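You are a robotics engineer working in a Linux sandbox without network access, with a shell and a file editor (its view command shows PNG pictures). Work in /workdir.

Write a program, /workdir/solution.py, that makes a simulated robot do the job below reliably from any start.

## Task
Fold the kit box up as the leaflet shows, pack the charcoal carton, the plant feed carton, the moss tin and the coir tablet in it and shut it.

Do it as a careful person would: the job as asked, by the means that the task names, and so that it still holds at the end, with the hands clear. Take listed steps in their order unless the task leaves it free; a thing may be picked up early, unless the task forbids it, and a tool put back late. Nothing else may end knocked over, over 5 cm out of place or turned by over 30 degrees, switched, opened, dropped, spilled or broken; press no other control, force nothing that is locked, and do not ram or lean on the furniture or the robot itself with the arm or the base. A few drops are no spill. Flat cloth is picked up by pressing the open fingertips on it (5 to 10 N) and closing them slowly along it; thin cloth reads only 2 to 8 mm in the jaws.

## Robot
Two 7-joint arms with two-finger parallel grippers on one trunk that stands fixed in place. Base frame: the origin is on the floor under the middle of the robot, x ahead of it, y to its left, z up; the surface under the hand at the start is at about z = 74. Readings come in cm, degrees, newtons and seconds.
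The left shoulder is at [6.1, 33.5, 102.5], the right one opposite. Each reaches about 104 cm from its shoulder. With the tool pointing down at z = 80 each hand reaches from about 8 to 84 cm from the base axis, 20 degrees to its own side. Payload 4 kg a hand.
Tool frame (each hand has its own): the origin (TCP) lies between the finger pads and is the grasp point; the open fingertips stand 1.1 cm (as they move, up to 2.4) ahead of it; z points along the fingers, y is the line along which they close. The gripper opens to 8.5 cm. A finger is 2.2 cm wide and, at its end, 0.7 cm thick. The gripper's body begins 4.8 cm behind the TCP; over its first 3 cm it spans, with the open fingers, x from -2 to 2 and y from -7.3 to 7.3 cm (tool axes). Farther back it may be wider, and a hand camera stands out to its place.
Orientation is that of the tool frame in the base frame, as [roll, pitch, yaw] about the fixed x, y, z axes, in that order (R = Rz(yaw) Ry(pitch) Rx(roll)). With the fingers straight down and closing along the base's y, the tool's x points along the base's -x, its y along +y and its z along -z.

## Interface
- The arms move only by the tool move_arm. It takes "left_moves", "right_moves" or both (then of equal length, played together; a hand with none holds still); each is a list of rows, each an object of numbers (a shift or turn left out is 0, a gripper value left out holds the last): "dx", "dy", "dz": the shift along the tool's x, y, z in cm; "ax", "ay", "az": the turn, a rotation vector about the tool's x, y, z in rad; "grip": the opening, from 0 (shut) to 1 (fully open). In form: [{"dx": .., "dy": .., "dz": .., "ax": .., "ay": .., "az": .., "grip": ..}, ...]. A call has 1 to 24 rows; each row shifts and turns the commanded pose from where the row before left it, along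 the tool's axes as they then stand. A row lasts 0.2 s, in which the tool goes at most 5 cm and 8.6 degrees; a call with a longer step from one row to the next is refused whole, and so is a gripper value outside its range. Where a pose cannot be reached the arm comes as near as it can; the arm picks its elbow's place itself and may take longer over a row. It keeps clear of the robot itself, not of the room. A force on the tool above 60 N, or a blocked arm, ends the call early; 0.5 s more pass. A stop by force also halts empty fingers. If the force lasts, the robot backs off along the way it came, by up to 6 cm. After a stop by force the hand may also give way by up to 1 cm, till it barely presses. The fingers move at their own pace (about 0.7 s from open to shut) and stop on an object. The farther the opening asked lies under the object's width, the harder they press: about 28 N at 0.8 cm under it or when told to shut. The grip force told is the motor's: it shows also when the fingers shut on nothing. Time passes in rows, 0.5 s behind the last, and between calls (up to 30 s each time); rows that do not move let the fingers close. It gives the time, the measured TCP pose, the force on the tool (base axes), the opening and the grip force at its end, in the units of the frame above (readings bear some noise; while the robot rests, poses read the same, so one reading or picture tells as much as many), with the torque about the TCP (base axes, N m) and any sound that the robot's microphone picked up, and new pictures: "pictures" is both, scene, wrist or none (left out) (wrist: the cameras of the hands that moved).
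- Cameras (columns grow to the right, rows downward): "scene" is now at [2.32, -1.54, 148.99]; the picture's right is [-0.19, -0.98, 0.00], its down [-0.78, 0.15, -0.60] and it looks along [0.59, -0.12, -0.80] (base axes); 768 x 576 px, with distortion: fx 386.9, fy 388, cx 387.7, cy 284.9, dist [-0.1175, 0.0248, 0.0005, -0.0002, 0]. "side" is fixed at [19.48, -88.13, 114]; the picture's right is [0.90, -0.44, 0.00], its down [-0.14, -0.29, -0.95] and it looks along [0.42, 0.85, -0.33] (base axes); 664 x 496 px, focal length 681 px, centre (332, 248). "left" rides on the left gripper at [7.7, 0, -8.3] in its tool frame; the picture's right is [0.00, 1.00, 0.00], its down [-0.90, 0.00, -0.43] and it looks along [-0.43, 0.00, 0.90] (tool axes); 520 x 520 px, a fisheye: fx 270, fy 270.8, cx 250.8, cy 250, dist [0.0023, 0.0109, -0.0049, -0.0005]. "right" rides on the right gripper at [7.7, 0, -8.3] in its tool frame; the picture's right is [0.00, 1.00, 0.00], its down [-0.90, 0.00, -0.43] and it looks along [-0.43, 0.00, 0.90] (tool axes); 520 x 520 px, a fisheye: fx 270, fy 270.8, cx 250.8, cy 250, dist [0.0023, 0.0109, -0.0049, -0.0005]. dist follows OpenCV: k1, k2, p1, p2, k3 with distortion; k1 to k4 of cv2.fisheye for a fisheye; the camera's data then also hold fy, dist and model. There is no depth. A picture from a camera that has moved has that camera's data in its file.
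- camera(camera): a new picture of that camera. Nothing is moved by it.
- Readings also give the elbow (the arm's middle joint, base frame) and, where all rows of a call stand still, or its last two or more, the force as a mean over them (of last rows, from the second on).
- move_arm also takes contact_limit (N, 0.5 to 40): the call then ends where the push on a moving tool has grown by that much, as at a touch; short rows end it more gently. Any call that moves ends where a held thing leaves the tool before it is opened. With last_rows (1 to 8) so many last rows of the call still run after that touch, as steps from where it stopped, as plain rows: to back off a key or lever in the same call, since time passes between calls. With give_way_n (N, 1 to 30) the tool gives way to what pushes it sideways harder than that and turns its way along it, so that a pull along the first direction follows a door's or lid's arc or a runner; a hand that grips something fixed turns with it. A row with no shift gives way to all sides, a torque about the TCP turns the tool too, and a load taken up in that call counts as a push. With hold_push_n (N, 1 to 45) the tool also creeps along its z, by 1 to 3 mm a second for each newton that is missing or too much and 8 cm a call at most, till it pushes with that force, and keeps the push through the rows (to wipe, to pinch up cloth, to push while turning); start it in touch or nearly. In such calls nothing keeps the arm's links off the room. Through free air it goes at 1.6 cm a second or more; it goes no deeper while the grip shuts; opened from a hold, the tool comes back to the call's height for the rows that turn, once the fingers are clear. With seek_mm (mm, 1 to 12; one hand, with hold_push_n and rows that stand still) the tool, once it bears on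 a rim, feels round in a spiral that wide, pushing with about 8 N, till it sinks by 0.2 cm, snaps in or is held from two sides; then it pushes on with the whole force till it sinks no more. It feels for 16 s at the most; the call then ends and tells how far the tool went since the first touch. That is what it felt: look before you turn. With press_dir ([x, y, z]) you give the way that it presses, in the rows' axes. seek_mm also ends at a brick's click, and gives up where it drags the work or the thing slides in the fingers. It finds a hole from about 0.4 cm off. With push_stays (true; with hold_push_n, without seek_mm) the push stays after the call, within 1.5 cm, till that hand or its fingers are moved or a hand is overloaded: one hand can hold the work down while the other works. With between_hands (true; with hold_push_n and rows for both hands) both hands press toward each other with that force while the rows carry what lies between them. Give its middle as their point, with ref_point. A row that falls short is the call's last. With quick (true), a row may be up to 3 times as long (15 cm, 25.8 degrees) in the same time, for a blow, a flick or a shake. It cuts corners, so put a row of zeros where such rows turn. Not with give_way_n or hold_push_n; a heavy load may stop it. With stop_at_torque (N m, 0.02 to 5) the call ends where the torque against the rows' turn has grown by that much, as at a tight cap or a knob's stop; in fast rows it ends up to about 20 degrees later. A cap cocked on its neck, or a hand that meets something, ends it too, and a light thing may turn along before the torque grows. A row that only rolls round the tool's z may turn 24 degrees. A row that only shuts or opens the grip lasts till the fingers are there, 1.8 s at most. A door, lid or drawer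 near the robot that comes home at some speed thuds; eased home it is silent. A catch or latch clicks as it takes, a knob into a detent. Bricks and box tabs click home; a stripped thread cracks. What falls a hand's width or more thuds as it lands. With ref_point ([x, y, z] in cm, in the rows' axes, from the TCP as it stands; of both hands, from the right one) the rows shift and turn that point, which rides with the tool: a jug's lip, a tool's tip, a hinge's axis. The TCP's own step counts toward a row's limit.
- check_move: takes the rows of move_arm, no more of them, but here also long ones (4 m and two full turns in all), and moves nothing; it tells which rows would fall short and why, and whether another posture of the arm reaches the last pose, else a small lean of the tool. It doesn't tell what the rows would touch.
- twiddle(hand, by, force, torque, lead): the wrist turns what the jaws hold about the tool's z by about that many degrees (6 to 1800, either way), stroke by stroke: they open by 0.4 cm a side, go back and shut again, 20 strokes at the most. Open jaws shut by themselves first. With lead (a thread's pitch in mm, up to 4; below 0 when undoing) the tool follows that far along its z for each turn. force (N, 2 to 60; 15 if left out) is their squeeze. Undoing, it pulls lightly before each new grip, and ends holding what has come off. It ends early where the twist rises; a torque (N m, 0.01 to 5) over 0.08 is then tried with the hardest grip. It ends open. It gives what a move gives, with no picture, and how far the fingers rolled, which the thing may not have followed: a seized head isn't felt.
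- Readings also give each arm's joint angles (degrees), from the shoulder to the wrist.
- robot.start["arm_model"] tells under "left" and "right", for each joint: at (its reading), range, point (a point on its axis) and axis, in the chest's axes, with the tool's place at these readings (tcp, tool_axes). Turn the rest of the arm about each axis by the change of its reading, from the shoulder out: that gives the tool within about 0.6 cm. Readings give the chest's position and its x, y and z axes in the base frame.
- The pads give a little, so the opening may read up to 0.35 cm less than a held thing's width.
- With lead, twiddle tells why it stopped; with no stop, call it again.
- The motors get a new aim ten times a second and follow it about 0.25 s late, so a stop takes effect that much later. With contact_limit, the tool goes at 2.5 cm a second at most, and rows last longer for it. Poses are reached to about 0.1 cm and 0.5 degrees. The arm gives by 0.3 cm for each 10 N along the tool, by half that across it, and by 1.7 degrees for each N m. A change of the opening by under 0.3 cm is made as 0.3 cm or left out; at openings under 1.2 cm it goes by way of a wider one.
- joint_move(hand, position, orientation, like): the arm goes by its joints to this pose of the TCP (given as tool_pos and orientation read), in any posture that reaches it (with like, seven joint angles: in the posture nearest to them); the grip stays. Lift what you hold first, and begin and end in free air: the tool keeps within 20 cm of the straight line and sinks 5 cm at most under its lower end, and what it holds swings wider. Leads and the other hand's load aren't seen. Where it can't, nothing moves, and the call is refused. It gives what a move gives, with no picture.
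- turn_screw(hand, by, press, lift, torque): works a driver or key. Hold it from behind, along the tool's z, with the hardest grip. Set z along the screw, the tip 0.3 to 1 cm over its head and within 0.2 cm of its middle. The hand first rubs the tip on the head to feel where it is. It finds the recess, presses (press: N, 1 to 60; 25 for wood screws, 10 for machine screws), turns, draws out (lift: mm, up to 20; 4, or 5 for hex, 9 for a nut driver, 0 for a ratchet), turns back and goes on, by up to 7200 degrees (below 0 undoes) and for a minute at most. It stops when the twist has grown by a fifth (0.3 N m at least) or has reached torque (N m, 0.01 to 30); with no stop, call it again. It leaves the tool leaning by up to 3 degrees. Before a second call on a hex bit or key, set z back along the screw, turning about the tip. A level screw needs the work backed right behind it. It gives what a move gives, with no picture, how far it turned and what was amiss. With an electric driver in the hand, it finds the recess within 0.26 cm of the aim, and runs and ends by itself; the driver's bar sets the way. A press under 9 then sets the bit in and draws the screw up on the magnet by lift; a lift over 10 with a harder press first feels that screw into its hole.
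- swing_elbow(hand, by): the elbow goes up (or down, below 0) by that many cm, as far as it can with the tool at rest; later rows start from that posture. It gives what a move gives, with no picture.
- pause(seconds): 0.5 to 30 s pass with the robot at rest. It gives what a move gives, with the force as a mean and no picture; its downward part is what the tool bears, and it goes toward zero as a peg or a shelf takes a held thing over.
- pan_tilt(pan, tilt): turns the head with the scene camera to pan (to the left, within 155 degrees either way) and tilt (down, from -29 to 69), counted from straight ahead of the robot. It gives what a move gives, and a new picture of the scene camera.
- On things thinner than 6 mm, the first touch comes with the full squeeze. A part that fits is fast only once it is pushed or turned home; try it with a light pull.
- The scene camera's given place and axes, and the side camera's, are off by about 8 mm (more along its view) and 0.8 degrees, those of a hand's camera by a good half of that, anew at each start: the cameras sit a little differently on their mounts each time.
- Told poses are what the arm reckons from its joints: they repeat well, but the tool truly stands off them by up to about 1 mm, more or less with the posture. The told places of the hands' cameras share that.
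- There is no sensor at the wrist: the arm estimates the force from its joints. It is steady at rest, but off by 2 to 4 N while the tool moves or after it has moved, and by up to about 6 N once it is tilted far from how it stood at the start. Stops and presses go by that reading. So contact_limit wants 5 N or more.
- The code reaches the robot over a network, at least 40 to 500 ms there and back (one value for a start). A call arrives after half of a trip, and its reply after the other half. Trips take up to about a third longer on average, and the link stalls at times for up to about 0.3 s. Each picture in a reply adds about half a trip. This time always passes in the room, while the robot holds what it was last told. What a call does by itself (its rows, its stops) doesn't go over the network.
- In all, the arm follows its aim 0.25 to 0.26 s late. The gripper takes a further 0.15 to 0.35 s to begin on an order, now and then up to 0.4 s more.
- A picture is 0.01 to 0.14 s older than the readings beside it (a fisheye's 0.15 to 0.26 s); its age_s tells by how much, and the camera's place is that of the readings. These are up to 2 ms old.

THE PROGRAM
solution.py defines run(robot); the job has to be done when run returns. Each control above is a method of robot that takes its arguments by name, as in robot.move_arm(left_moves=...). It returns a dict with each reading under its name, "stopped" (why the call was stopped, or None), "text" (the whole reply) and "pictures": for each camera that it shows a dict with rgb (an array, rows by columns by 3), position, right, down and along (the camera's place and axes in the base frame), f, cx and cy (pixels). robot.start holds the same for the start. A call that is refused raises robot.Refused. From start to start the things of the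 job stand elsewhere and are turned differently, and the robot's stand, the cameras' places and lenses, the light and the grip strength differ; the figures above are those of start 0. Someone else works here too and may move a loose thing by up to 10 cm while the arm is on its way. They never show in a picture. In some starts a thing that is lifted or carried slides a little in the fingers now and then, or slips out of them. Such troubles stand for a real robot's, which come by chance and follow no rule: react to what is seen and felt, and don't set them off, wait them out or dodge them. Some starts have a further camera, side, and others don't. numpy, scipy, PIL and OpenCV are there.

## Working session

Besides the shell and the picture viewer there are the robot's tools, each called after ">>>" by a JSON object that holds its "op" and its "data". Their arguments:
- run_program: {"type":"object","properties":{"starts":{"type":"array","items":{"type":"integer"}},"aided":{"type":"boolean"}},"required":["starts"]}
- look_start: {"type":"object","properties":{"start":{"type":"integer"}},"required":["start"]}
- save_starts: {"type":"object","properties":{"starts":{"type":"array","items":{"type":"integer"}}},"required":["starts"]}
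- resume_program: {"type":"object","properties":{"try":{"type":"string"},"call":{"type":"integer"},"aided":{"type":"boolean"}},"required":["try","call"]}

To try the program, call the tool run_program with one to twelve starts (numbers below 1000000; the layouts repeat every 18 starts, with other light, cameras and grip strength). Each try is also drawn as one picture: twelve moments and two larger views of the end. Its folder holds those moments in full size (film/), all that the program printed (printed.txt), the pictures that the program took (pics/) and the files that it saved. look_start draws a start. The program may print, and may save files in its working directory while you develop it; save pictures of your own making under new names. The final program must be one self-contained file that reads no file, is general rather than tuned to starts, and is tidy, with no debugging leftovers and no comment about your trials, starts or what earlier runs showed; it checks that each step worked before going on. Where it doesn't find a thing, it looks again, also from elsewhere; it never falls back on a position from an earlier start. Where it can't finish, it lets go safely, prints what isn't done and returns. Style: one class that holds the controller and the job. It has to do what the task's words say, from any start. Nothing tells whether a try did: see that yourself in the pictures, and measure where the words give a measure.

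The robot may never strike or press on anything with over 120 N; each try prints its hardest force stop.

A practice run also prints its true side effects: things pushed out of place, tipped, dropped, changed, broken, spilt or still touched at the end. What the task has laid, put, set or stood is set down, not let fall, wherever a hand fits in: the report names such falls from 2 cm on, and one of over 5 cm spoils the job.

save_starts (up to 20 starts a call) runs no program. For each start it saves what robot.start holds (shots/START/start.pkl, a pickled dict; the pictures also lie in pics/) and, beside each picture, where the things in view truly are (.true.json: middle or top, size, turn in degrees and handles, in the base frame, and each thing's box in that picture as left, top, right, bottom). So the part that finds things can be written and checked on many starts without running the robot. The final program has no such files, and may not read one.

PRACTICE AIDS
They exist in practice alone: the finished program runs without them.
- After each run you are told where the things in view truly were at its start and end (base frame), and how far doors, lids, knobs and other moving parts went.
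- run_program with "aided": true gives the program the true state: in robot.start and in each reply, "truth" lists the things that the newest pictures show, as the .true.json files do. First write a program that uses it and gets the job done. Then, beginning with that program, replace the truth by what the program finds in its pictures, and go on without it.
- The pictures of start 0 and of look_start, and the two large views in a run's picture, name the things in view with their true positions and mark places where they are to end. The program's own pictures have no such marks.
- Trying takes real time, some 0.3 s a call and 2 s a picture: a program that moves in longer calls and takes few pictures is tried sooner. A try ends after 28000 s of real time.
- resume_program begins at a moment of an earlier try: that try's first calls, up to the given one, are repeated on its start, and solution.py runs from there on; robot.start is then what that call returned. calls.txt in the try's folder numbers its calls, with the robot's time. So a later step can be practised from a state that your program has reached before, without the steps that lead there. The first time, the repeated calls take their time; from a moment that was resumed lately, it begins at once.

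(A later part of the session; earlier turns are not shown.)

```bash
cd /workdir && grep -B4 -A3 "!!!!!" runs/030_start28/log.txt | sed -E 's/<run:[0-9]+//' | cut -c1-420 | head -64; grep PLAN runs/030_start28/log.txt
```

```text
      true (61.90,21.90,-2.0) FS=10 NBE=-28 NFE=-28 NS=90
#43 98s look:756<expect:912 L[-5.98,15.96,19.54] w0.0 e0.08 j6=69 Fl[-1,0,1] Fr[-3,0,36]
      true (61.90,21.90,-2.0) FS=10 NBE=-28 NFE=-28 NS=90
      SEEN 0.90 (61.85,21.85,-1.7) FBE=-32 FFE=-32 FS=13 NBE=-32 NFE=-32 NS=93 err [(-0.0), (-0.1), (0.3)] {'FS': 3} 0.1s
!!!!! fold the far side RuntimeError('the far side did not stay folded') 
#44 105s let_go:1380 Fl[-1,0,1] R[-0.0,-4.48,-0.25] w1.7 e0.55 j6=36 Fr[-4,-3,31]
      true (61.90,21.90,-2.0) FS=10 NBE=-28 NFE=-28 NS=90
#45 106s let_go:1381 Fl[-1,0,1] R[-0.74,-8.47,3.07] w1.4 e3.11 j6=39 Fr[1,2,2] STOP stopped in row 2 (right hand): the held thing left the tool; the commanded pose is now the measured one[[-3.5,32.3,3.8,78.6,-2.1,69.3,11.0],[15.1,63.1,-30.5,65.8,1.3,38.8,-30.0]]
--
#87 188s slide:868<make_room:845 L[-8.12,0.01,2.32] w0.3 e0.03 j6=42 Fl[-2,1,0] Fr[1,1,0]
      true (60.80,20.10,-2.0) FBE=-39 FFE=-39 FS=93 NBE=-28 NFE=-28 NS=90
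#88 190s slide:869<make_room:845 L[-8.69,-4.14,2.3] w0.3 e6.39 j6=42 Fl[1,0,3] Fr[1,1,0] | left hand out of reach,approached as far as the arm can: row 8 (row 8: the arm would meet the other arm; short by 0.7 cm and 0.0 degrees)
      true (60.00,16.10,-2.0) FBE=-39 FFE=-39 FS=93 NBE=-28 NFE=-28 NS=90
!!!!! fold the near front ear RuntimeError('a pose is out of reach') 
#89 192s let_go:1380 L[-8.71,-4.03,2.22] w1.8 e0.13 j6=43 Fl[0,0,0] Fr[1,1,0]
      true (60.00,16.10,-2.0) FBE=-39 FFE=-39 FS=93 NBE=-28 NFE=-28 NS=90
#90 193s let_go:1381 L[-8.69,-4.08,9.25] w1.8 e0.08 j6=52 Fl[0,0,0] Fr[0,1,0]
--
#97 210s slide:868<make_room:845 L[-8.12,0.0,2.35] w0.3 e0.01 j6=40 Fl[-1,-1,1] Fr[0,1,0]
      true (60.00,16.10,-2.0) FBE=-39 FFE=-39 FS=93 NBE=-28 NFE=-28 NS=90
#98 212s slide:869<make_room:845 L[-8.72,-3.89,2.33] w0.3 e2.45 j6=42 Fl[0,0,4] Fr[0,1,1] | left hand out of reach,approached as far as the arm can: row 11 (row 11: the arm would meet the other arm; short by 0.3 cm and 0.0 degrees)
      true (59.30,12.40,-1.0) FBE=-39 FFE=-39 FS=93 NBE=-28 NFE=-28 NS=90
!!!!! fold the near front ear RuntimeError('a pose is out of reach') 
#99 214s let_go:1380 L[-8.74,-3.88,2.23] w1.8 e0.09 j6=42 Fl[0,-1,1] Fr[0,1,0]
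      true (59.30,12.40,-1.0) FBE=-39 FFE=-39 FS=93 NBE=-28 NFE=-28 NS=90
#100 215s let_go:1381 L[-8.74,-3.87,9.28] w1.8 e0.07 j6=51 Fl[1,-1,0] Fr[0,1,0]
--
#212 481s slide:870<make_room:845 L[-8.47,-4.47,2.26] w3.0 e0.02 j6=54 Fl[1,0,0] Fr[1,1,0]
      true (58.70,5.20,0.0) FBE=85 FFE=90 FS=90 FW=89 IW=89 NBE=86 NFE=90 NS=90 WT=90
#213 482s withdraw:697<look:755 L[-8.16,0.01,2.21] w0.3 e23.71 j6=54 Fl[0,0,0] R[-5.25,-9.44,19.53] w0.0 e4.63 j6=74 Fr[0,1,0] | left hand out of reach,approached as far as the arm can: row 1 (row 1: the arm would meet the other arm; short by 3.6 cm and 0.0 degrees)
      true (58.70,5.20,0.0) FBE=85 FFE=90 FS=90 FW=89 IW=89 NBE=86 NFE=90 NS=90 WT=90
!!!!! raise the back wall RuntimeError('a pose is out of reach') 
#214 484s let_go:1380 L[-8.16,0.01,2.2] w1.8 e0.00 j6=54 Fl[1,0,0] Fr[0,1,0]
      true (58.70,5.20,0.0) FBE=85 FFE=90 FS=90 FW=89 IW=89 NBE=86 NFE=90 NS=90 WT=90
#215 484s let_go:1381 L[-8.16,0.01,2.2] w1.8 e7.00 j6=54 Fl[0,0,0] Fr[0,1,0] | left hand out of reach,approached as far as the arm can: row 1 (row 1: the arm would meet the other arm; short by 3.5 cm and 0.0 degrees)
--
#220 491s let_go:1380 L[-8.16,0.01,2.8] w6.3 e0.00 j6=54 Fl[0,0,0] Fr[0,1,0]
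      true (58.70,5.20,0.0) FBE=85 FFE=90 FS=90 FW=89 IW=89 NBE=86 NFE=90 NS=90 WT=90
#221 492s let_go:1381 L[-8.16,0.01,2.8] w6.3 e7.00 j6=54 Fl[1,0,0] Fr[0,1,0] | left hand out of reach,approached as far as the arm can: row 1 (row 1: the arm would meet the other arm; short by 3.5 cm and 0.0 degrees)
      true (58.70,5.20,0.0) FBE=85 FFE=90 FS=90 FW=89 IW=89 NBE=86 NFE=90 NS=90 WT=90
!!!!! let go RuntimeError('a pose is out of reach') 
#222 494s let_go:1380 L[-8.16,0.01,3.25] w7.8 e0.00 j6=54 Fl[0,-1,0] Fr[0,1,0]
      true (58.70,5.20,0.0) FBE=85 FFE=90 FS=90 FW=89 IW=89 NBE=86 NFE=90 NS=90 WT=90
#223 494s let_go:1381 L[-8.16,0.01,3.25] w7.8 e7.00 j6=54 Fl[0,0,0] Fr[0,1,0] | left hand out of reach,approached as far as the arm can: row 1 (row 1: the arm would meet the other arm; short by 3.5 cm and 0.0 degrees)
      PLAN [60.4 10.6 -5.6] -> [62.8 29.   0. ] [] short [ 1.7 -0.5] edge 46.25
      PLAN [62.2 21.9 -2.7] -> [62.2 21.9 -2.7] [] short [-0.1 -0.1] edge 46.25
      PLAN [61.2 20.5 -2. ] -> [61.2 20.5 -2. ] [] short [0.8 0.8] edge 46.25
      PLAN [61.2 20.5 -2. ] -> [58.8 10.   0. ] ['moss tin'] short [ 6.5 -1.4] edge 46.25
      PLAN [60.7 20.  -2.4] -> [58.8 10.   0. ] [] short [ 5.8 -1.4] edge 46.25
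      PLAN [60.  16.  -1.6] -> [58.8 10.   0. ] [] short [ 2.9 -1.4] edge 46.25
      PLAN [59.2 12.3 -0.7] -> [59.2 12.3 -0.7] [] short [0.2 0.2] edge 46.25
      PLAN [59.3 12.3 -0.6] -> [58.8 10.   0. ] [] short [ 0.3 -1.4] edge 46.25
      PLAN [58.8 10.  -0.1] -> [58.8 10.  -0.1] [] short [-1.3 -1.3] edge 46.25
      PLAN [58.8 10.1 -0.1] -> [58.8 10.1 -0.1] [] short [-1.3 -1.3] edge 46.25
      PLAN [58.9  9.8  2.4] -> [58.8  5.   0. ] [] short [ 1.5 -1.3] edge 46.25
```

```bash
cd /workdir && ls && cat build && wc -l src/* && cat src/a_head.py src/b_motion.py
```

```text
__pycache__
base.py
build
cam.py
e1.py
e2.py
e3.py
e4.py
e5.py
e6.py
job.py
lg
lg2
mk.sh
pics
runs
shots
solution.py
src
start0
steps.py
steps_ctx3.py
tmp
x0.py
#!/bin/bash
# build [experiment.py] : job.py = tidy program ; solution.py = job.py (+ dev + experiment)
cd /workdir; cat $(ls src/[a-z]_*.py) > job.py
if [ -n "$1" ]; then cat job.py src/dev.py $1 > solution.py; else cp job.py solution.py; fi
python3 -m py_compile solution.py
  117 src/a_head.py
  211 src/b_motion.py
  349 src/c_vision.py
   99 src/d_look.py
   83 src/dev.py
  112 src/e_place.py
  172 src/f_fold.py
  173 src/g_lid.py
  134 src/h_things.py
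   61 src/i_job.py
 1511 total
"""Folds the kit box as its leaflet shows, packs the four things in it and shuts it.

Lengths are in cm, angles in degrees, forces in N. The box frame has its origin on the table
under the middle of the box's floor, u across the box, v toward the lid and z up.
"""
import re
from functools import partial

import cv2
import numpy as np
from scipy import ndimage
from scipy.spatial.transform import Rotation

HANDS = ('left', 'right')
U, V, UP = np.eye(3)
SHOULDER = {'left': np.array([6.1, 33.5, 102.5]), 'right': np.array([6.1, -33.5, 102.5])}
ROLL_MIDDLE = {'left': -25.0, 'right': 30.0}
WRIST_BEHIND_TCP = 31.0
REACH = 72.0
MOUNT_SPREAD = {'left': 0.5, 'right': 0.5, 'scene': 0.8}
CARD_TINT = 0.31
TABLE_HEIGHT = 74.0
BOARD = 0.27
WALL = 5.12
LID = 16.27
THINGS = {'charcoal carton': (6.0, 4.0, 2.0), 'plant feed carton': (6.6, 3.0, 2.0),
          'moss tin': (4.9, 4.9, 2.0), 'coir tablet': (4.4, 4.4, 1.9)}
ROUND = ('moss tin', 'coir tablet')
SLOTS = {'charcoal carton': (-3.4, -3.0), 'plant feed carton': (3.9, 3.2),
         'moss tin': (-2.95, 4.0), 'coir tablet': (3.2, -3.6)}

# What a part of the job needs round the box: wrists within reach (u, v, z), table under the box
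# up to so far toward the robot, and rectangles with nothing in them (u from, to, v from, to).
FOR_SIDES = {'wrists': [('left', (14.7, 4, 33)), ('right', (0, -21, 30))], 'table': 15.8,
             'clear': [(-14, 14, -15, 35), (-9, 9, -20.5, 0), (-16, 18, -3, 11)]}
FOR_FRONT = {'wrists': [('right', (5.9, -4.7, 36)), ('right', (9, -12.5, 36)), ('left', (9, 12.5, 36))],
             'table': 11.0, 'clear': [(-13, 13, -15, 35), (-11, 9, -21, 0), (-4, 2, -24.5, 0)]}
FOR_LID = {'wrists': [('right', (3.9, 3.2, 34)), ('left', (0, 62, 19)), ('left', (10.6, 60, 32))],
           'table': 11.0, 'clear': [(-13, 13, -11, 46)]}


def mirrored(half):
    """Completes an outline that is symmetric about u = 0."""
    return half + [(-u, v) for u, v in reversed(half)]


def flat_blank():
    """The panels as they lie flat: parent, a point on the crease, outward direction, outline."""
    inner = [(3.0, -19.33), (3.0, -19.62), (6.3, -19.62), (6.3, -19.33), (7.65, -19.33), (7.93, -14.45)]
    panels = {
        'floor': (None, (0, 0), (0, 1), mirrored([(8.14, -8.65), (8.14, 8.65)])),
        'front wall': ('floor', (0, -8.65), (0, -1), mirrored([(8.3, -13.77), (8.3, -8.65)])),
        'wall top': ('front wall', (0, -13.77), (0, -1), mirrored([(7.95, -14.45), (7.95, -13.77)])),
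        'inner wall': ('wall top', (0, -14.45), (0, -1), mirrored(inner)),
        'back wall': ('floor', (0, 8.65), (0, 1), mirrored([(8.3, 8.65), (8.3, 13.78)])),
        'lid': ('back wall', (0, 13.78), (0, 1), mirrored([(7.68, 13.78), (7.68, 30.05)])),
        'flap': ('lid', (0, 30.05), (0, 1), mirrored([(7.3, 30.05), (6.1, 34.5)])),
    }
    side = [(8.14, -8.31), (13.3, -8.31), (13.3, 8.31), (8.14, 8.31)]
    ear = [(8.45, 8.31), (13.15, 8.31), (13.15, 12.25), (12.12, 14.3), (8.45, 14.3)]
    wing = [(7.68, 14.35), (9.0, 14.85), (10.3, 16.1), (12.08, 19.1), (12.08, 27.85), (7.68, 29.6)]
    for name, su in (('near', -1), ('far', 1)):
        panels[name + ' side'] = ('floor', (8.14 * su, 0), (su, 0), [(u * su, v) for u, v in side])
        panels[name + ' wing'] = ('lid', (7.68 * su, 0), (su, 0), [(u * su, v) for u, v in wing])
        for end, sv in (('front', -1), ('back', 1)):
            panels[f'{name} {end} ear'] = (name + ' side', (0, 8.31 * sv), (0, sv),
                                           [(u * su, v * sv) for u, v in ear])
    return panels


def rim(outline, spacing):
    """Points along an outline, with the outward direction at each."""
    corners = np.array([(u, v, 0.0) for u, v in outline])
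    following = np.roll(corners, -1, axis=0)
    sense = np.sign(np.cross(corners, following)[:, 2].sum())
    points, outward = [], []
    for a, b in zip(corners, following):
        count = round(np.linalg.norm(b - a) / spacing)
        points += [a + (b - a) * (i + 0.5) / count for i in range(count)]
        outward += [sense * unit(np.cross(b - a, UP))] * count
    return np.array(points), np.array(outward)


def unit(vector):
    return np.asarray(vector, float) / np.linalg.norm(vector)


def rot(axis, degrees):
    return cv2.Rodrigues(unit(axis) * np.radians(degrees))[0]


def polar(radius, degrees):
    return radius * np.array([np.cos(np.radians(degrees)), np.sin(np.radians(degrees))])


def along(degrees):
    """The direction that far up from v."""
    return np.array([0, *polar(1, degrees)])


def frame(x, z=-UP):
    """A tool orientation whose fingers point along z and whose camera stands toward x."""
    z = unit(z)
    x = unit(x - z * (x @ z))
    return np.column_stack([x, np.cross(z, x), z])


def tip_ahead(width):
    """How far the fingertips stand ahead of the TCP at an opening."""
    return np.sqrt(5.75 ** 2 - (width / 2 - 0.57) ** 2) - 3.3


PANELS = flat_blank()
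RIMS = {name: rim(panel[3], 0.7) for name, panel in PANELS.items()}
CREASES = [name for name in PANELS if name != 'floor']
CELL = 0.5
MAP = np.stack(np.meshgrid(np.arange(20, 100, CELL), np.arange(-55, 85, CELL), [0.0], indexing='ij'), -1)[:, :, 0]


class KitPacker:
    """The controller and the job. A step that goes wrong raises RuntimeError."""

    def __init__(self, robot):
        self.robot = robot
        self.reply = robot.start
        self.aim, self.roll, self.opening = {}, {}, {}
        for hand, sense in zip(HANDS, (-1, 1)):
            place, axes = self.measured(hand)
            wrist = self.reply[hand + '_joint angles'][6]
            self.roll[hand] = self.bearing(hand, place, axes) + sense * wrist
            self.opening[hand] = self.width(hand)
            self.settle(hand)
        self.mount = {name: np.zeros(6) for name in MOUNT_SPREAD}
        self.white = {}
        self.table = TABLE_HEIGHT
        self.box = {'x': 0.0, 'y': 0.0, 'yaw': 0.0, **{name: 0.0 for name in CREASES}}
        self.things = {}
        self.edge = self.top = self.room = None
        self.holder = self.carried = None
        self.clicks = 0

    # ---------------------------------------------------------------- frames and readings

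    def axes(self):
        return rot(UP, self.box['yaw'])

    def to_base(self, point):
        return np.array([self.box['x'], self.box['y'], self.table]) + self.axes() @ point

    def to_box(self, point):
        return (point - np.array([self.box['x'], self.box['y'], self.table])) @ self.axes()

    def at(self, point, axes, width=0.0, pad=None):
        """The pose that puts the fingertips at a point of the box frame.

        With pad, a direction, it is the tip of the inner face of the finger on that side.
        """
        offset = np.array([0, 0, tip_ahead(width)])
        if pad is not None:
            offset[1] = np.sign(axes[:, 1] @ pad) * width / 2
        return self.to_base(point - axes @ offset), self.axes() @ axes

    def touching(self, point, axes):
        """The pose that puts the lowest edge of the shut fingers at a point of the box frame."""
        return self.at(point + (1.1 * abs(axes[2, 0]) + 0.7 * abs(axes[2, 1])) * UP, axes)

    def measured(self, hand):
        axes = Rotation.from_euler('xyz', self.reply[hand + '_orientation'], degrees=True).as_matrix()
        return np.array(self.reply[hand + '_tool_pos']), axes

    def width(self, hand):
        return self.reply[hand + '_grip_width']

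    def tip(self, hand):
        """Where the fingertips truly are, in the box frame."""
        place, axes = self.measured(hand)
        return self.to_box(place + axes[:, 2] * tip_ahead(self.width(hand)))

    def lag(self, hand):
        """How far the fingertips stand from where they were sent, along the box's axes."""
        place, axes = self.aim[hand]
        return self.tip(hand) - self.to_box(place + axes[:, 2] * tip_ahead(self.opening[hand]))

    def force(self, hand):
        return np.array(self.reply[hand + '_ft_force']) @ self.axes()

    # ---------------------------------------------------------------- moving

    @staticmethod
    def bearing(hand, place, axes):
        """The direction from the shoulder to the wrist: the middle of the wrist's range of roll."""
        way = place - WRIST_BEHIND_TCP * axes[:, 2] - SHOULDER[hand]
        return np.degrees(np.arctan2(way[1], way[0]))

    @staticmethod
    def stretch(hand, place, axes):
        return np.linalg.norm(place - WRIST_BEHIND_TCP * axes[:, 2] - SHOULDER[hand])

    @staticmethod
    def lean_and_roll(axes, near):
        """Splits an orientation into a lean from the vertical and a roll within half a turn of near."""
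        about = np.cross(-UP, axes[:, 2])
        lean = about * np.arctan2(np.linalg.norm(about), -axes[2, 2]) / (np.linalg.norm(about) + 1e-12)
        x = Rotation.from_rotvec(-lean).apply(axes[:, 0])
        roll = (np.degrees(np.arctan2(x[1], x[0])) - near + 180) % 360 - 180 + near
        return np.array([*np.degrees(lean[:2]), roll])

    @staticmethod
    def orientation(turn):
        lean = Rotation.from_rotvec([turn[0], turn[1], 0], degrees=True).as_matrix()
        return lean @ rot(UP, turn[2]) @ frame(U)

    def settle(self, hand):
        """Takes the measured pose as the commanded one, which removes the servo's error."""
        self.aim[hand] = self.measured(hand)
        self.roll[hand] = self.lean_and_roll(self.aim[hand][1], self.roll[hand])[2]

    def steps(self, ways, pace):
        """Cuts the hands' ways into steps of one row each, in time with one another."""
        now = {hand: np.array([*self.aim[hand][0], *self.lean_and_roll(self.aim[hand][1], self.roll[hand])])
               for hand in ways}
        steps = []
        for i in range(max(map(len, ways.values()))):
            goal = {}
            for hand, way in ways.items():
                place, axes = way[min(i, len(way) - 1)]
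                goal[hand] = np.array([*place, *self.lean_and_roll(axes, ROLL_MIDDLE[hand])])
            count = 1 + int(max(max(np.linalg.norm(goal[hand][:3] - now[hand][:3]) / pace,
                                    np.linalg.norm(goal[hand][3:] - now[hand][3:]) / 8) for hand in ways))
            steps += [{hand: now[hand] + (goal[hand] - now[hand]) * (k + 1) / count for hand in ways}
                      for k in range(count)]
            now = goal
        return steps

    def row(self, hand, step):
        place, axes = self.aim[hand]
        self.aim[hand], self.roll[hand] = (step[:3], self.orientation(step[3:])), step[5]
        shift = (step[:3] - place) @ axes
        turn = Rotation.from_matrix(axes.T @ self.aim[hand][1]).as_rotvec()
        return dict(zip(('dx', 'dy', 'dz', 'ax', 'ay', 'az'), map(float, [*shift, *turn])),
                    grip=float(min(1, self.opening[hand] / 8.5)))

    def move(self, ways, pace=2.0, pictures='none', **options):
        """Moves hands through their lists of poses at pace cm a row; gives why it stopped, if it did.

        A stop for a thing that left the fingers is passed over; an overload or a pose out of reach
        ends the step.
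        """
        steps, restarts = self.steps(ways, pace), 0
        while steps:
            batch, steps = steps[:24], steps[24:]
            moves = {hand + '_moves': [self.row(hand, step[hand]) for step in batch] for hand in ways}
            self.reply = self.robot.move_arm(**moves, pictures='none' if steps else pictures, **options)
            self.clicks += ''.join(re.findall(r'heard: .*', self.reply['text'])).count('click')
            stop = self.reply['stopped']
            short = 'out of reach' in self.reply['text'] and any(
                np.linalg.norm(self.measured(hand)[0] - self.aim[hand][0]) > 1.5
                or np.trace(self.measured(hand)[1].T @ self.aim[hand][1]) < 2.985 for hand in ways)
            if not stop and not short:
                continue
            for hand in ways:
                self.settle(hand)
            if stop and 'left the tool' in stop and restarts < 4:
                done = re.search(r'row (\d+)', stop)
                rest = batch[int(done.group(1)) - 1 if done else -1:] + steps
                steps = self.steps({hand: [(step[hand][:3], self.orientation(step[hand][3:])) for step in rest]
                                    for hand in ways}, pace)
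                restarts += 1
            elif stop and 'contact_limit' in options:
                return stop
            else:
                raise RuntimeError(stop or 'a pose is out of reach')
        return None

    def go(self, hand, way, width=None, **options):
        """Moves one hand through poses; the fingers go to width on the way."""
        if width is not None:
            self.opening[hand] = width
        return self.move({hand: way}, **options)

    def fly(self, hand, way, width=None):
        """A quick move through free air that ends with the servo's error taken out."""
        self.go(hand, way, width, pace=4.5)
        self.settle(hand)

    def guarded(self, hand, way, limit=10):
        """A slow move on which nothing should be met."""
        if self.go(hand, way, pace=1.0, contact_limit=limit):
            raise RuntimeError(f'the {hand} hand met something')

    def jaws(self, hand, width):
        """Opens or shuts the fingers where they are and gives the opening they come to."""
        self.go(hand, [self.aim[hand]] * 4, width)
        return self.width(hand)

    def shifted(self, hand, shift):
        return self.aim[hand][0] + shift, self.aim[hand][1]

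    def press(self, hand, way, force, direction, **options):
        """Moves through poses while pushing along a direction of the base frame."""
        self.go(hand, way, hold_push_n=force, press_dir=(unit(direction) @ self.aim[hand][1]).tolist(), **options)

    def lean_on(self, hand, force):
        """Presses down and keeps pressing; the push is slanted so that no side force is left."""
        inward = unit((SHOULDER[hand] - self.aim[hand][0]) * [1, 1, 0])
        self.press(hand, [self.aim[hand]] * 6, force, 0.35 * inward - UP, push_stays=True)
        self.settle(hand)

    def wait(self, seconds):
        self.reply = self.robot.pause(seconds=seconds)

    def within_reach(self, hand, place, axes):
        """The pose, drawn level toward the shoulder as far as the arm needs."""
        inward = unit((SHOULDER[hand] - place) * [1, 1, 0])
        while self.stretch(hand, place, axes) > REACH - 2:
            place = place + inward
        return place, axes

    def over(self, hand, spot, roll, height=22.0):
        """The pose from which a hand's camera looks down on a spot (x, y)."""
        x = rot(UP, roll) @ U
        return self.within_reach(hand, np.array([spot[0], spot[1], self.table + height]) - 6 * x, frame(x))

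    def photograph(self, hands=HANDS):
        """New views from the hands' cameras and the head's, taken at rest."""
        self.move({hand: [self.aim[hand]] for hand in hands}, pictures='both')
        return [self.view(name, picture) for name, picture in self.reply['pictures'].items()
                if name in self.mount]
```

```bash
cd /workdir && cat src/c_vision.py src/d_look.py
```

```text
    # ---------------------------------------------------------------- cameras

    def view(self, name, picture):
        """A picture with its colours balanced on the table and the robot masked out."""
        view = dict(picture, name=name)
        view['clear'] = self.clear_of_robot(view)
        colour = cv2.GaussianBlur(picture['rgb'].astype(np.float32), (0, 0), 0.7)
        view['colour'] = colour / self.white_of(view, colour)
        red, green, blue = cv2.split(view['colour'])
        most, least = view['colour'].max(axis=2) + 10, view['colour'].min(axis=2) + 10
        view['card'] = (red - blue) / (green + 10) / CARD_TINT
        view['charcoal carton'] = -1.4 * np.log(most) - 2 * (most - least) / most
        view['plant feed carton'] = (np.minimum(red, green) - blue) / (green + 10) / 0.6
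        brown = (red - 1.6 * green + 0.6 * blue) / (green + 10) / 0.27
        view['coir tablet'] = np.maximum(np.minimum(brown, 4 - 1.5 * brown), -0.1)
        view['moss tin'] = np.maximum(green - np.maximum(red, blue), 0) / (green + 10) / 0.3
        return view

    def white_of(self, view, colour):
        """A camera's colour cast: the tint of the least warm part of the work area, taken once."""
        if view['name'] not in self.white:
            area = np.stack(np.meshgrid(np.arange(45, 66), np.arange(-22, 50), [self.table]), -1)
            pixels = self.project(view, area.reshape(-1, 3))
            seen = self.sample(colour, pixels)[self.sample(view['clear'], pixels) > 0.99]
            seen = seen[(seen.min(1) > 40) & (seen.max(1) < 250)]
            if len(seen) < 100:
                return np.float32(1)
            tints = (seen / seen[:, 1:2])[np.argsort(seen[:, 0] / seen[:, 2])]
            self.white[view['name']] = np.median(tints[len(tints) // 20:len(tints) // 3], axis=0)
        return self.white[view['name']]

    def camera(self, view, mount=None):
        """The camera's place and axes, corrected for how it sits on its mount."""
        mount = self.mount[view['name']] if mount is None else mount
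        axes = np.array([view['right'], view['down'], view['along']], float)
        turn = cv2.Rodrigues(np.radians(mount[3:]))[0]
        return np.array(view['position']) + mount[:3] @ axes, turn @ axes

    def project(self, view, points, mount=None):
        """The pixels at which points show; far outside the picture for those behind the lens."""
        place, axes = self.camera(view, mount)
        x, y, z = np.moveaxis((points - place) @ axes.T, -1, 0)
        side = np.hypot(x, y) + 1e-9
        off_axis = np.arctan2(side, z)
        k = view.get('dist', np.zeros(5))
        if view.get('model') == 'fisheye':
            scale = off_axis * np.polyval([*k[3::-1], 1], off_axis ** 2) / side
            x, y, limit = x * scale, y * scale, 1.3
        else:
            x, y, limit = x / np.maximum(z, 1e-3), y / np.maximum(z, 1e-3), 1.05
            r2 = x * x + y * y
            scale = np.polyval([k[4], k[1], k[0], 1], r2)
            x, y = (x * scale + 2 * k[2] * x * y + k[3] * (r2 + 2 * x * x),
                    y * scale + 2 * k[3] * x * y + k[2] * (r2 + 2 * y * y))
        pixels = np.stack([view['f'] * x + view['cx'], view.get('fy', view['f']) * y + view['cy']], -1)
        return np.where((off_axis < limit)[..., None], pixels, -2000.0)

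    def rays(self, view, pixels):
        """The directions in which pixels look."""
        matrix = np.array([[view['f'], 0, view['cx']], [0, view.get('fy', view['f']), view['cy']],
                           [0, 0, 1.0]])
        lens = cv2.fisheye if view.get('model') == 'fisheye' else cv2
        flat = lens.undistortPoints(pixels.reshape(-1, 1, 2).astype(float), matrix,
                                    np.array(view.get('dist', np.zeros(5)), float))[:, 0]
        rays = np.column_stack([flat, np.ones(len(flat))]) @ self.camera(view)[1]
        return rays / np.linalg.norm(rays, axis=1, keepdims=True)

    def limbs(self, hand, own_camera):
        """An arm as rods with round ends: (one end, the other, radius)."""
        place, axes = self.measured(hand)
        width = self.reply[hand + '_grip_width']
        rods = [((0, -5.5, -6.5), (0, 5.5, -6.5), 3.0)]
        for side in (-1, 1):
            knuckle = (0, side * (width / 2 + 1.2), tip_ahead(width) - 4.5)
            rods += [((0, side * (width / 2 + 0.4), tip_ahead(width) - 0.7), knuckle, 1.55),
                     (knuckle, (0, side * 6, -5), 1.7)]
        if not own_camera:
            rods += [((0, 0, -11), (8.5, 0, -9.5), 3.0), ((0, 0, -10), (0, 0, -WRIST_BEHIND_TCP), 5.8)]
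        rods = [(place + axes @ a, place + axes @ b, radius) for a, b, radius in rods]
        if not own_camera:
            elbow = np.array(self.reply[hand + '_elbow'])
            rods += [(place - WRIST_BEHIND_TCP * axes[:, 2], elbow, 6.5), (elbow, SHOULDER[hand], 7.0)]
        return rods

    def clear_of_robot(self, view):
        """1 where the picture shows the room, 0 on the robot and outside a fisheye's circle."""
        rows, columns = view['rgb'].shape[:2]
        grid = np.stack(np.meshgrid(np.arange(1.5, columns, 4), np.arange(1.5, rows, 4)), -1)
        place, rays = self.camera(view)[0], self.rays(view, grid)
        clear = np.ones(len(rays), bool)
        for hand in HANDS:
            for a, b, radius in self.limbs(hand, hand == view['name']):
                start = (a - place) - (rays @ (a - place))[:, None] * rays
                run = (b - a) - (rays @ (b - a))[:, None] * rays
                t = np.clip(-(start * run).sum(1) / ((run * run).sum(1) + 1e-9), 0, 1)[:, None]
                ahead = ((a - place + t * (b - a)) * rays).sum(1) > 0
                clear &= ~ahead | (np.linalg.norm(start + t * run, axis=1) > radius)
        clear = clear.reshape(grid.shape[:2])
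        if view.get('model') == 'fisheye':
            clear &= np.hypot(grid[..., 0] - view['cx'], grid[..., 1] - view['cy']) < 1.08 * view['f']
            clear &= grid[..., 1] < view['cy'] + 0.35 * view['f']
        return cv2.resize(clear.astype(np.float32), (columns, rows), interpolation=cv2.INTER_NEAREST)

    @staticmethod
    def sample(image, pixels):
        """An image's values at pixels; 0 outside it."""
        count = pixels.size // 2
        flat = np.zeros((count // 1024 * 1024 + 1024, 2), np.float32)
        flat[:count] = pixels.reshape(-1, 2)
        values = cv2.remap(image, flat.reshape(-1, 1024, 2), None, cv2.INTER_LINEAR)
        return values.reshape(-1, *image.shape[2:])[:count].reshape(*pixels.shape[:-1], *image.shape[2:])

    # ---------------------------------------------------------------- fitting outlines

    def box_slabs(self, state):
        """Each panel as a slab in the base frame: (rim points, outward directions, half thickness)."""
        places, slabs = {}, []
        for name, (parent, crease, outward, _) in PANELS.items():
            if parent is None:
                turn, shift = rot(UP, state['yaw']), np.array([state['x'], state['y'], self.table + BOARD / 2])
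            else:
                turn, shift = places[parent]
                fold, pivot = rot(np.cross([*outward, 0], UP), state[name]), np.array([*crease, 0])
                turn, shift = turn @ fold, shift + turn @ (pivot - fold @ pivot)
            places[name] = turn, shift
            slabs.append((RIMS[name][0] @ turn.T + shift, RIMS[name][1] @ turn.T, turn[:, 2] * BOARD / 2))
        return slabs

    def silhouette(self, view, slabs):
        """1 on the pixels that the slabs cover."""
        mask = np.zeros(view['clear'].shape, np.uint8)
        for points, _, half in slabs:
            for face in self.project(view, np.array([points + half, points - half])):
                face = face[face[:, 0] > -1000]
                if len(face) > 2:
                    cv2.fillPoly(mask, [np.round(face * 8).astype(np.int32)], 1, shift=3)
        return mask

    def match_edges(self, view, slabs, layer, reach):
        """Seeks the edge near each free point of the slabs' outline, within reach (cm).

        Gives the points' numbers and faces, the outline's normals in the picture, the pixels
        at which the edges lie, and which of the points found an edge at all.
        """
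        points, outward, half = self.stacked(slabs)
        middle = self.project(view, points)
        along = self.project(view, points + np.cross(outward, half)) - middle
        normal = along[:, ::-1] * [1, -1] / (np.linalg.norm(along, axis=1, keepdims=True) + 1e-9)
        normal *= np.sign(((self.project(view, points + 0.1 * outward) - middle) * normal).sum(1))[:, None]
        face = np.sign(((self.project(view, points + half) - middle) * normal).sum(1))[:, None]
        pixel = self.project(view, points + face * half)
        beside = pixel[:, None] + normal[:, None] * np.array([-3, 2.5, 5])[:, None]
        covered = self.sample(self.silhouette(view, slabs), beside)
        free = (self.sample(view['clear'], beside).min(1) > 0.99) & (covered[:, 1:].max(1) == 0)
        index = np.flatnonzero(free & (covered[:, 0] > 0))
        pixel, normal = pixel[index], normal[index]
        span = np.maximum(2.5, reach * view['f'] / np.linalg.norm(points[index] - view['position'], axis=1))
        steps = np.arange(-np.ceil(span.max(initial=3)) - 3, np.ceil(span.max(initial=3)) + 3.1, 0.5)
        line = pixel[:, None] + normal[:, None] * steps[:, None]
        profile = sum(self.sample(view[layer], line + normal[:, None, ::-1] * [s, -s]) for s in (-1.2, 0, 1.2)) / 3
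        drop = sum(profile[:, 4 - k:-4 - k] - profile[:, 4 + k:len(steps) - 4 + k] for k in (1, 2, 3, 4)) / 4
        steps = steps[4:-4]
        merit = np.minimum(drop, 0.6 + 0.2 * drop) * (1 - 0.4 * (steps / span[:, None]) ** 2)
        peak = (drop >= np.roll(drop, 1, 1)) & (drop >= np.roll(drop, -1, 1)) & (abs(steps) <= span[:, None])
        best = np.argmax(np.where(peak & (self.sample(view['clear'], line[:, 4:-4]) > 0.99), merit, 0), axis=1)
        before, top, after = (drop[np.arange(len(index)), np.clip(best + k, 0, len(steps) - 1)] for k in (-1, 0, 1))
        offset = steps[best] + 0.25 * (after - before) / (2 * top - before - after + 1e-6)
        return index, face[index], normal, pixel + normal * offset[:, None], (best > 0) & (top > 0.22)

    @staticmethod
    def stacked(slabs):
        return (np.vstack([slab[0] for slab in slabs]), np.vstack([slab[1] for slab in slabs]),
                np.vstack([np.broadcast_to(slab[2], slab[0].shape) for slab in slabs]))

    def fit(self, views, shape, guess, spread, layer, reaches, calibrate=False):
        """Fits a shape's outline to the edges in the views by robust least squares.

        The entries of guess that spread names are free, within about that much; with calibrate the
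        cameras' mounts are too. Gives the state and, per view, (points on an edge, points in sight).
        """
        names, state = list(spread), dict(guess)
        cameras = sorted({view['name'] for view in views}) if calibrate else []
        prior = np.array([*spread.values(), *[MOUNT_SPREAD[name] for name in cameras for _ in range(6)]])
        for reach in reaches:
            slabs = shape(state)
            points, _, half = self.stacked(slabs)
            nudged = [self.stacked(shape({**state, name: state[name] + 0.05})) for name in names]
            system = np.diag(prior ** -2.0)
            pull = -system @ np.array([*[state[name] - guess[name] for name in names],
                                       *[value for name in cameras for value in self.mount[name]]])
            rows, support = [], []
            for view in views:
                index, face, normal, edge, found = self.match_edges(view, slabs, layer, reach)
                spot = points[index] + face * half[index]
                pixel = self.project(view, spot)
                slope = np.zeros((len(index), len(prior)))
                for k, (moved, _, moved_half) in enumerate(nudged):
                    shift = self.project(view, moved[index] + face * moved_half[index]) - pixel
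                    slope[:, k] = (shift * normal).sum(1) / 0.05
                for k in range(6 if calibrate else 0):
                    shift = self.project(view, spot, self.mount[view['name']] + 0.05 * np.eye(6)[k]) - pixel
                    slope[:, len(names) + 6 * cameras.index(view['name']) + k] = (shift * normal).sum(1) / 0.05
                miss = ((edge - pixel) * normal).sum(1)
                scale = view['f'] / np.linalg.norm(spot - view['position'], axis=1)
                noise = 0.8 + 0.08 * scale
                found &= abs(slope).max(1, initial=0) < 500
                rows.append(np.column_stack([slope, miss, 0.4 + 0.3 * reach * scale])[found] / noise[found, None])
                support.append((int((found & (abs(miss) < 0.9 + 0.2 * scale)).sum()), len(index)))
            rows = np.vstack(rows)
            slope, miss, tolerance = rows[:, :-2], rows[:, -2], rows[:, -1]
            step = np.zeros(len(prior))
            for _ in range(4):
                weighted = slope.T / (1 + ((miss - slope @ step) / tolerance) ** 2) ** 1.5
                step = np.linalg.solve(system + weighted @ slope, pull + weighted @ miss)
            state.update({name: state[name] + change for name, change in zip(names, step)})
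            for name, change in zip(cameras, step[len(names):].reshape(-1, 6)):
                self.mount[name] = self.mount[name] + change
        return state, np.array(support)

    @staticmethod
    def card_votes(view):
        """+1 on card-coloured pixels, -1 on others, 0 on the robot."""
        card = view['card']
        return np.clip(np.minimum(4 * card - 2.4, 7 - 4 * card), -1, 1) * view['clear']

    def search_box(self, views, xs, ys, yaws):
        """The place on a grid where the box, folded as it now is, lies most on card colour."""
        points, outward, _ = self.stacked(self.box_slabs({**self.box, 'x': 0, 'y': 0, 'yaw': 0}))
        points = (points - 0.7 * outward)[::5]
        places = np.stack(np.meshgrid(xs, ys, [0]), -1).reshape(-1, 1, 3)
        votes = [cv2.blur(self.card_votes(view), (5, 5)) for view in views]
        scores = np.array([sum(self.sample(vote, self.project(view, places + points @ rot(UP, yaw).T)).sum(1)
                               for view, vote in zip(views, votes)) for yaw in yaws])
        turn, place = np.unravel_index(scores.argmax(), scores.shape)
        return {**self.box, 'x': places[place, 0, 0], 'y': places[place, 0, 1], 'yaw': float(yaws[turn])}

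    # ---------------------------------------------------------------- the table and the things

    def from_above(self, view, layer, height=0.0):
        """A layer of a view as seen from above on the map's grid; NaN where the view shows nothing."""
        pixels = self.project(view, MAP + (self.table + height) * UP)
        values = self.sample(view[layer], pixels)
        values[self.sample(view['clear'], pixels) < 0.99] = np.nan
        return values

    @staticmethod
    def median_of(stack):
        """The median along the first axis over the values that are not NaN."""
        ordered, count = np.sort(stack, axis=0), np.isfinite(stack).sum(axis=0, keepdims=True)
        return sum(np.take_along_axis(ordered, i, axis=0)[0] for i in ((count - 1) // 2, count // 2)) / 2

    def map_table(self, views):
        """Finds the table's near edge, the things on its top and the room there is round them."""
        outlines = [((points - self.table * UP - MAP[0, 0])[:, 1::-1] / CELL).round().astype(np.int32)
                    for points, _, _ in self.box_slabs(self.box)]
        blank = np.zeros(MAP.shape[:2], np.uint8)
        for outline in outlines:
            cv2.fillPoly(blank, [outline], 1)
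        blank = cv2.dilate(blank, np.ones((9, 9))) > 0
        middle = ~blank & (abs(MAP[..., 1] - 16) < 38)
        layers = []
        for view in views:
            colour = np.log(self.from_above(view, 'colour') + 5)
            level = colour[middle & (abs(MAP[..., 0] - self.box['x'] - 4) < 12), 1]
            if view['name'] in HANDS and np.isfinite(level).sum() > 200:
                layers.append(colour - np.nanmedian(level))
        layers = np.array(layers)
        tint = layers.max(axis=3) - layers.min(axis=3)
        rough = np.minimum(abs(layers - np.roll(layers, 4, axis=2))[..., 1], 0.15) + np.minimum(tint, 0.15)
        rough[:, ~middle] = np.nan
        profile = np.nan_to_num(self.median_of(np.hstack(rough).T), nan=0.1)
        step, xs = np.convolve(profile, np.repeat([-1, 1], 6), 'valid'), MAP[6:-5, 0, 0] - CELL / 2
        first = np.argmax(step > 0.7 * step[xs < self.box['x']].max())
        self.edge = xs[first + step[first:first + 4].argmax()]
        shade = np.nan_to_num(self.median_of(layers[..., 1]), nan=-3).astype(np.float32)
        contrast = cv2.morphologyEx(cv2.blur(shade, (3, 3)), cv2.MORPH_GRADIENT, np.ones((5, 5)))
        plain = (blank | (contrast < 0.3) & (self.median_of(tint) < 0.16)) & (MAP[..., 0] > self.edge)
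        regions = cv2.connectedComponents(plain.astype(np.uint8), connectivity=4)[1]
        free = regions == np.bincount(regions[blank & plain]).argmax()
        hull = cv2.convexHull(np.argwhere(free)[:, ::-1].astype(np.int32))
        self.top = (cv2.fillConvexPoly(np.zeros(MAP.shape[:2], np.uint8), hull, 1)
                    & cv2.dilate(free.astype(np.uint8), np.ones((25, 25)))) > 0
        for name in THINGS:
            self.things[name] = self.find_thing(views, name, self.top)
            if self.things[name]:
                free |= self.top & (self.distance_to(name, MAP) < 6.5)
        free = ndimage.binary_closing(free | (MAP[..., 0] < self.edge + 1.5), iterations=3, border_value=1)
        self.room = CELL * (ndimage.distance_transform_edt(free) - ndimage.distance_transform_edt(~free))

    def room_at(self, points):
        """How far points lie from whatever stands fixed on the table, or from its far ends."""
        cells = np.moveaxis(points[..., :2] - MAP[0, 0, :2], -1, 0) / CELL
        return ndimage.map_coordinates(self.room, cells, order=1, mode='nearest')

    def distance_to(self, name, points):
        """How far points lie from a thing's middle, seen from above."""
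        return np.hypot(points[..., 0] - self.things[name]['x'], points[..., 1] - self.things[name]['y'])

    def gap_to(self, name, points):
        """How far points lie outside a thing's outline, seen from above."""
        thing = self.things[name]
        if name in ROUND:
            return self.distance_to(name, points) - thing['size'][0] / 2
        offset = (points[..., :2] - [thing['x'], thing['y']]) @ rot(UP, thing['yaw'])[:2, :2]
        return (abs(offset) - np.array(thing['size'][:2]) / 2).max(axis=-1)

    def thing_slabs(self, name, state):
        """A thing as one thick slab, lying as state says."""
        length, breadth, height = state['size']
        if name in ROUND and length == breadth:
            outline = [polar(length / 2, angle) for angle in range(0, 360, 12)]
        else:
            outline = mirrored([(length / 2, -breadth / 2), (length / 2, breadth / 2)])
        points, outward = rim(outline, 0.45)
        turn = rot(UP, state['yaw'])
        middle = np.array([state['x'], state['y'], self.table + state['foot'] + height / 2])
        return [(points @ turn.T + middle, outward @ turn.T, UP * height / 2)]

    def spots(self, views, name, area):
        """Places in an area of the map where a patch of the thing's colour stands out, best first."""
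        def ring(layer, radius):
            shifts = [np.round(polar(radius / CELL, angle)).astype(int) for angle in range(0, 360, 30)]
            return np.sort([np.roll(layer, tuple(shift), axis=(0, 1))[area] for shift in shifts], axis=0)

        scores = []
        for view in views:
            layer = self.from_above(view, name, 1.5)
            filled = cv2.morphologyEx(np.nan_to_num(layer, nan=-9), cv2.MORPH_CLOSE,
                                      np.ones((9, 9) if name == 'moss tin' else (5, 5)))
            scores.append(ring(filled + 0 * layer, 1.3)[2] - ring(layer, 4.6)[7])
        score, places = np.nan_to_num(self.median_of(np.array(scores))), MAP[area][:, :2]
        spots = []
        while len(spots) < 3 and score.max(initial=0) > 0.15:
            distance = np.linalg.norm(places - places[score.argmax()], axis=1)
            spots.append(places[(distance < 3) & (score > 0.7 * score.max())].mean(axis=0))
            score[distance < 4] = 0
        return spots

    def find_thing(self, views, name, area):
        """The thing's place and turn, and how much of its outline shows there (0 to 1); None if none does."""
        found, shape = [], lambda state: self.thing_slabs(name, state)
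        spread = {'x': 1.5, 'y': 1.5} if name in ROUND else {'x': 1.5, 'y': 1.5, 'yaw': 30}
        for x, y in self.spots(views, name, area):
            for yaw in (0,) if name in ROUND else (0, 45, 90, 135):
                guess = {'x': x, 'y': y, 'yaw': yaw, 'foot': 0.0, 'size': THINGS[name]}
                state, support = self.fit(views, shape, guess, spread, name, (2, 1.5, 1, 0.7, 0.5, 0.4))
                found.append({**state, 'sure': support[:, 0].sum() / (support[:, 1].sum() + 4)})
        return max((state for state in found if state['sure'] > 0.55), key=lambda state: state['sure'], default=None)

    # ---------------------------------------------------------------- looking

    def lookout(self, hand):
        """The pose, well above the box, from which a hand's camera sees its half of it."""
        top = self.stacked(self.box_slabs(self.box))[0][:, 2].max() - self.table
        spot = self.to_base((16 if hand == 'left' else -14) * V)
        return self.over(hand, spot, self.box['yaw'], max(22, top + 8))

    def withdraw(self, hands=HANDS):
        """Takes hands straight up off the work and on to their lookouts."""
        if self.holder in hands:
            self.fly(self.holder, [self.shifted(self.holder, 7 * UP)])
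            self.holder = None
        ways = {}
        for hand in hands:
            goal = self.lookout(hand)
            ways[hand] = [self.shifted(hand, max(0, goal[0][2] - self.aim[hand][0][2] - 3) * UP), goal]
            self.opening[hand] = 0.0
        self.move(ways, pace=4.5)
        for hand in hands:
            self.settle(hand)

    def survey(self):
        """Finds the flat box, sets the cameras right by its outline and maps the table."""
        views = [self.view(name, picture) for name, picture in self.reply['pictures'].items()
                 if name in self.mount]
        self.box = self.search_box(views, np.arange(35, 81, 3), np.arange(-25, 53, 3), np.arange(-90, 91, 10))
        self.opening = {hand: 0.0 for hand in HANDS}
        spots = {'left': self.to_base(14 * V), 'right': self.to_base(0 * V) - 22 * V}
        for roll in (90, 0):
            self.move({hand: [self.over(hand, spots[hand], np.sign(self.roll[hand]) * roll)] for hand in HANDS},
                      pace=4.5)
            views += self.photograph()
        self.search_near(views, 4, 12)
        self.box, support = self.fit(views, self.box_slabs, self.box, {'x': 3, 'y': 3, 'yaw': 8}, 'card',
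                                     (2, 1.5, 1, 0.6, 0.4, 0.4, 0.4), calibrate=True)
        if self.share(support) < 0.7:
            raise RuntimeError('the flat box is not in sight')
        self.map_table(views)

    def search_near(self, views, shift, turn):
        """Seeks the box within a shift and a turn of where it is thought to be."""
        for shifts, turns in ((np.arange(-shift, shift + 1, 2), np.arange(-turn, turn + 1, 6)),
                              (np.arange(-2, 2.1, 0.5), np.arange(-6, 7, 2))):
            self.box = self.search_box(views, self.box['x'] + shifts, self.box['y'] + shifts,
                                       self.box['yaw'] + turns)

    @staticmethod
    def share(support):
        """The part of an outline in sight that lies on edges."""
        return support[:, 0].sum() / (support[:, 1].sum() + 4)

    def scan(self, views, name):
        """Sets a crease to the angle at which the box best fills the card-coloured pixels.

        Of angles that look alike, the one nearest to that expected is taken.
        """
        angles = np.arange(-48 if 'ear' in name else 0, 121, 6.0)
        votes = [self.card_votes(view) for view in views]
        scores = []
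        for angle in angles:
            slabs = self.box_slabs({**self.box, name: angle})
            scores.append(sum((vote * self.silhouette(view, slabs)).sum() for view, vote in zip(views, votes)))
        self.box[name] = angles[np.argmax(np.array(scores) - 1.0 * abs(angles - self.box[name]))]

    def locate(self, views, unsure):
        """Fits the box to the views; gives how much of its outline agrees with them."""
        for name in unsure:
            self.scan(views, name)
        spread = {'x': 1.5, 'y': 1.5, 'yaw': 5, **{name: 4 for name in unsure}}
        self.box, support = self.fit(views, self.box_slabs, self.box, spread, 'card', (1.5, 1, 0.6, 0.4, 0.4))
        return self.share(support)

    def look(self, *unsure):
        """Finds the box anew with the hands that are free, and the angles of the creases named."""
        hands = [hand for hand in HANDS if hand != self.holder]
        self.withdraw(hands)
        views = self.photograph(hands)
        expected = dict(self.box)
        if self.locate(views, unsure) < 0.7:
            self.box = expected
            self.search_near(views, 14, 48)
            if self.locate(views, unsure) < 0.55:
                raise RuntimeError('the box is not where or how it should be')
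        return views

    def find(self, name):
        """Looks for a thing where it was last seen, then all over the table."""
        last = self.things[name]
        spots = [(x, y) for y in (-15, 5, -30) for x in (self.edge + 15, self.edge + 35)]
        for i, spot in enumerate(([(last['x'], last['y'])] if last else []) + spots):
            self.fly('right', [self.over('right', spot, 0)])
            views = self.photograph(['right'])
            found = self.find_thing(views, name, self.top)
            if found:
                self.things[name] = found
                return
        raise RuntimeError(f'the {name} is not in sight')
```

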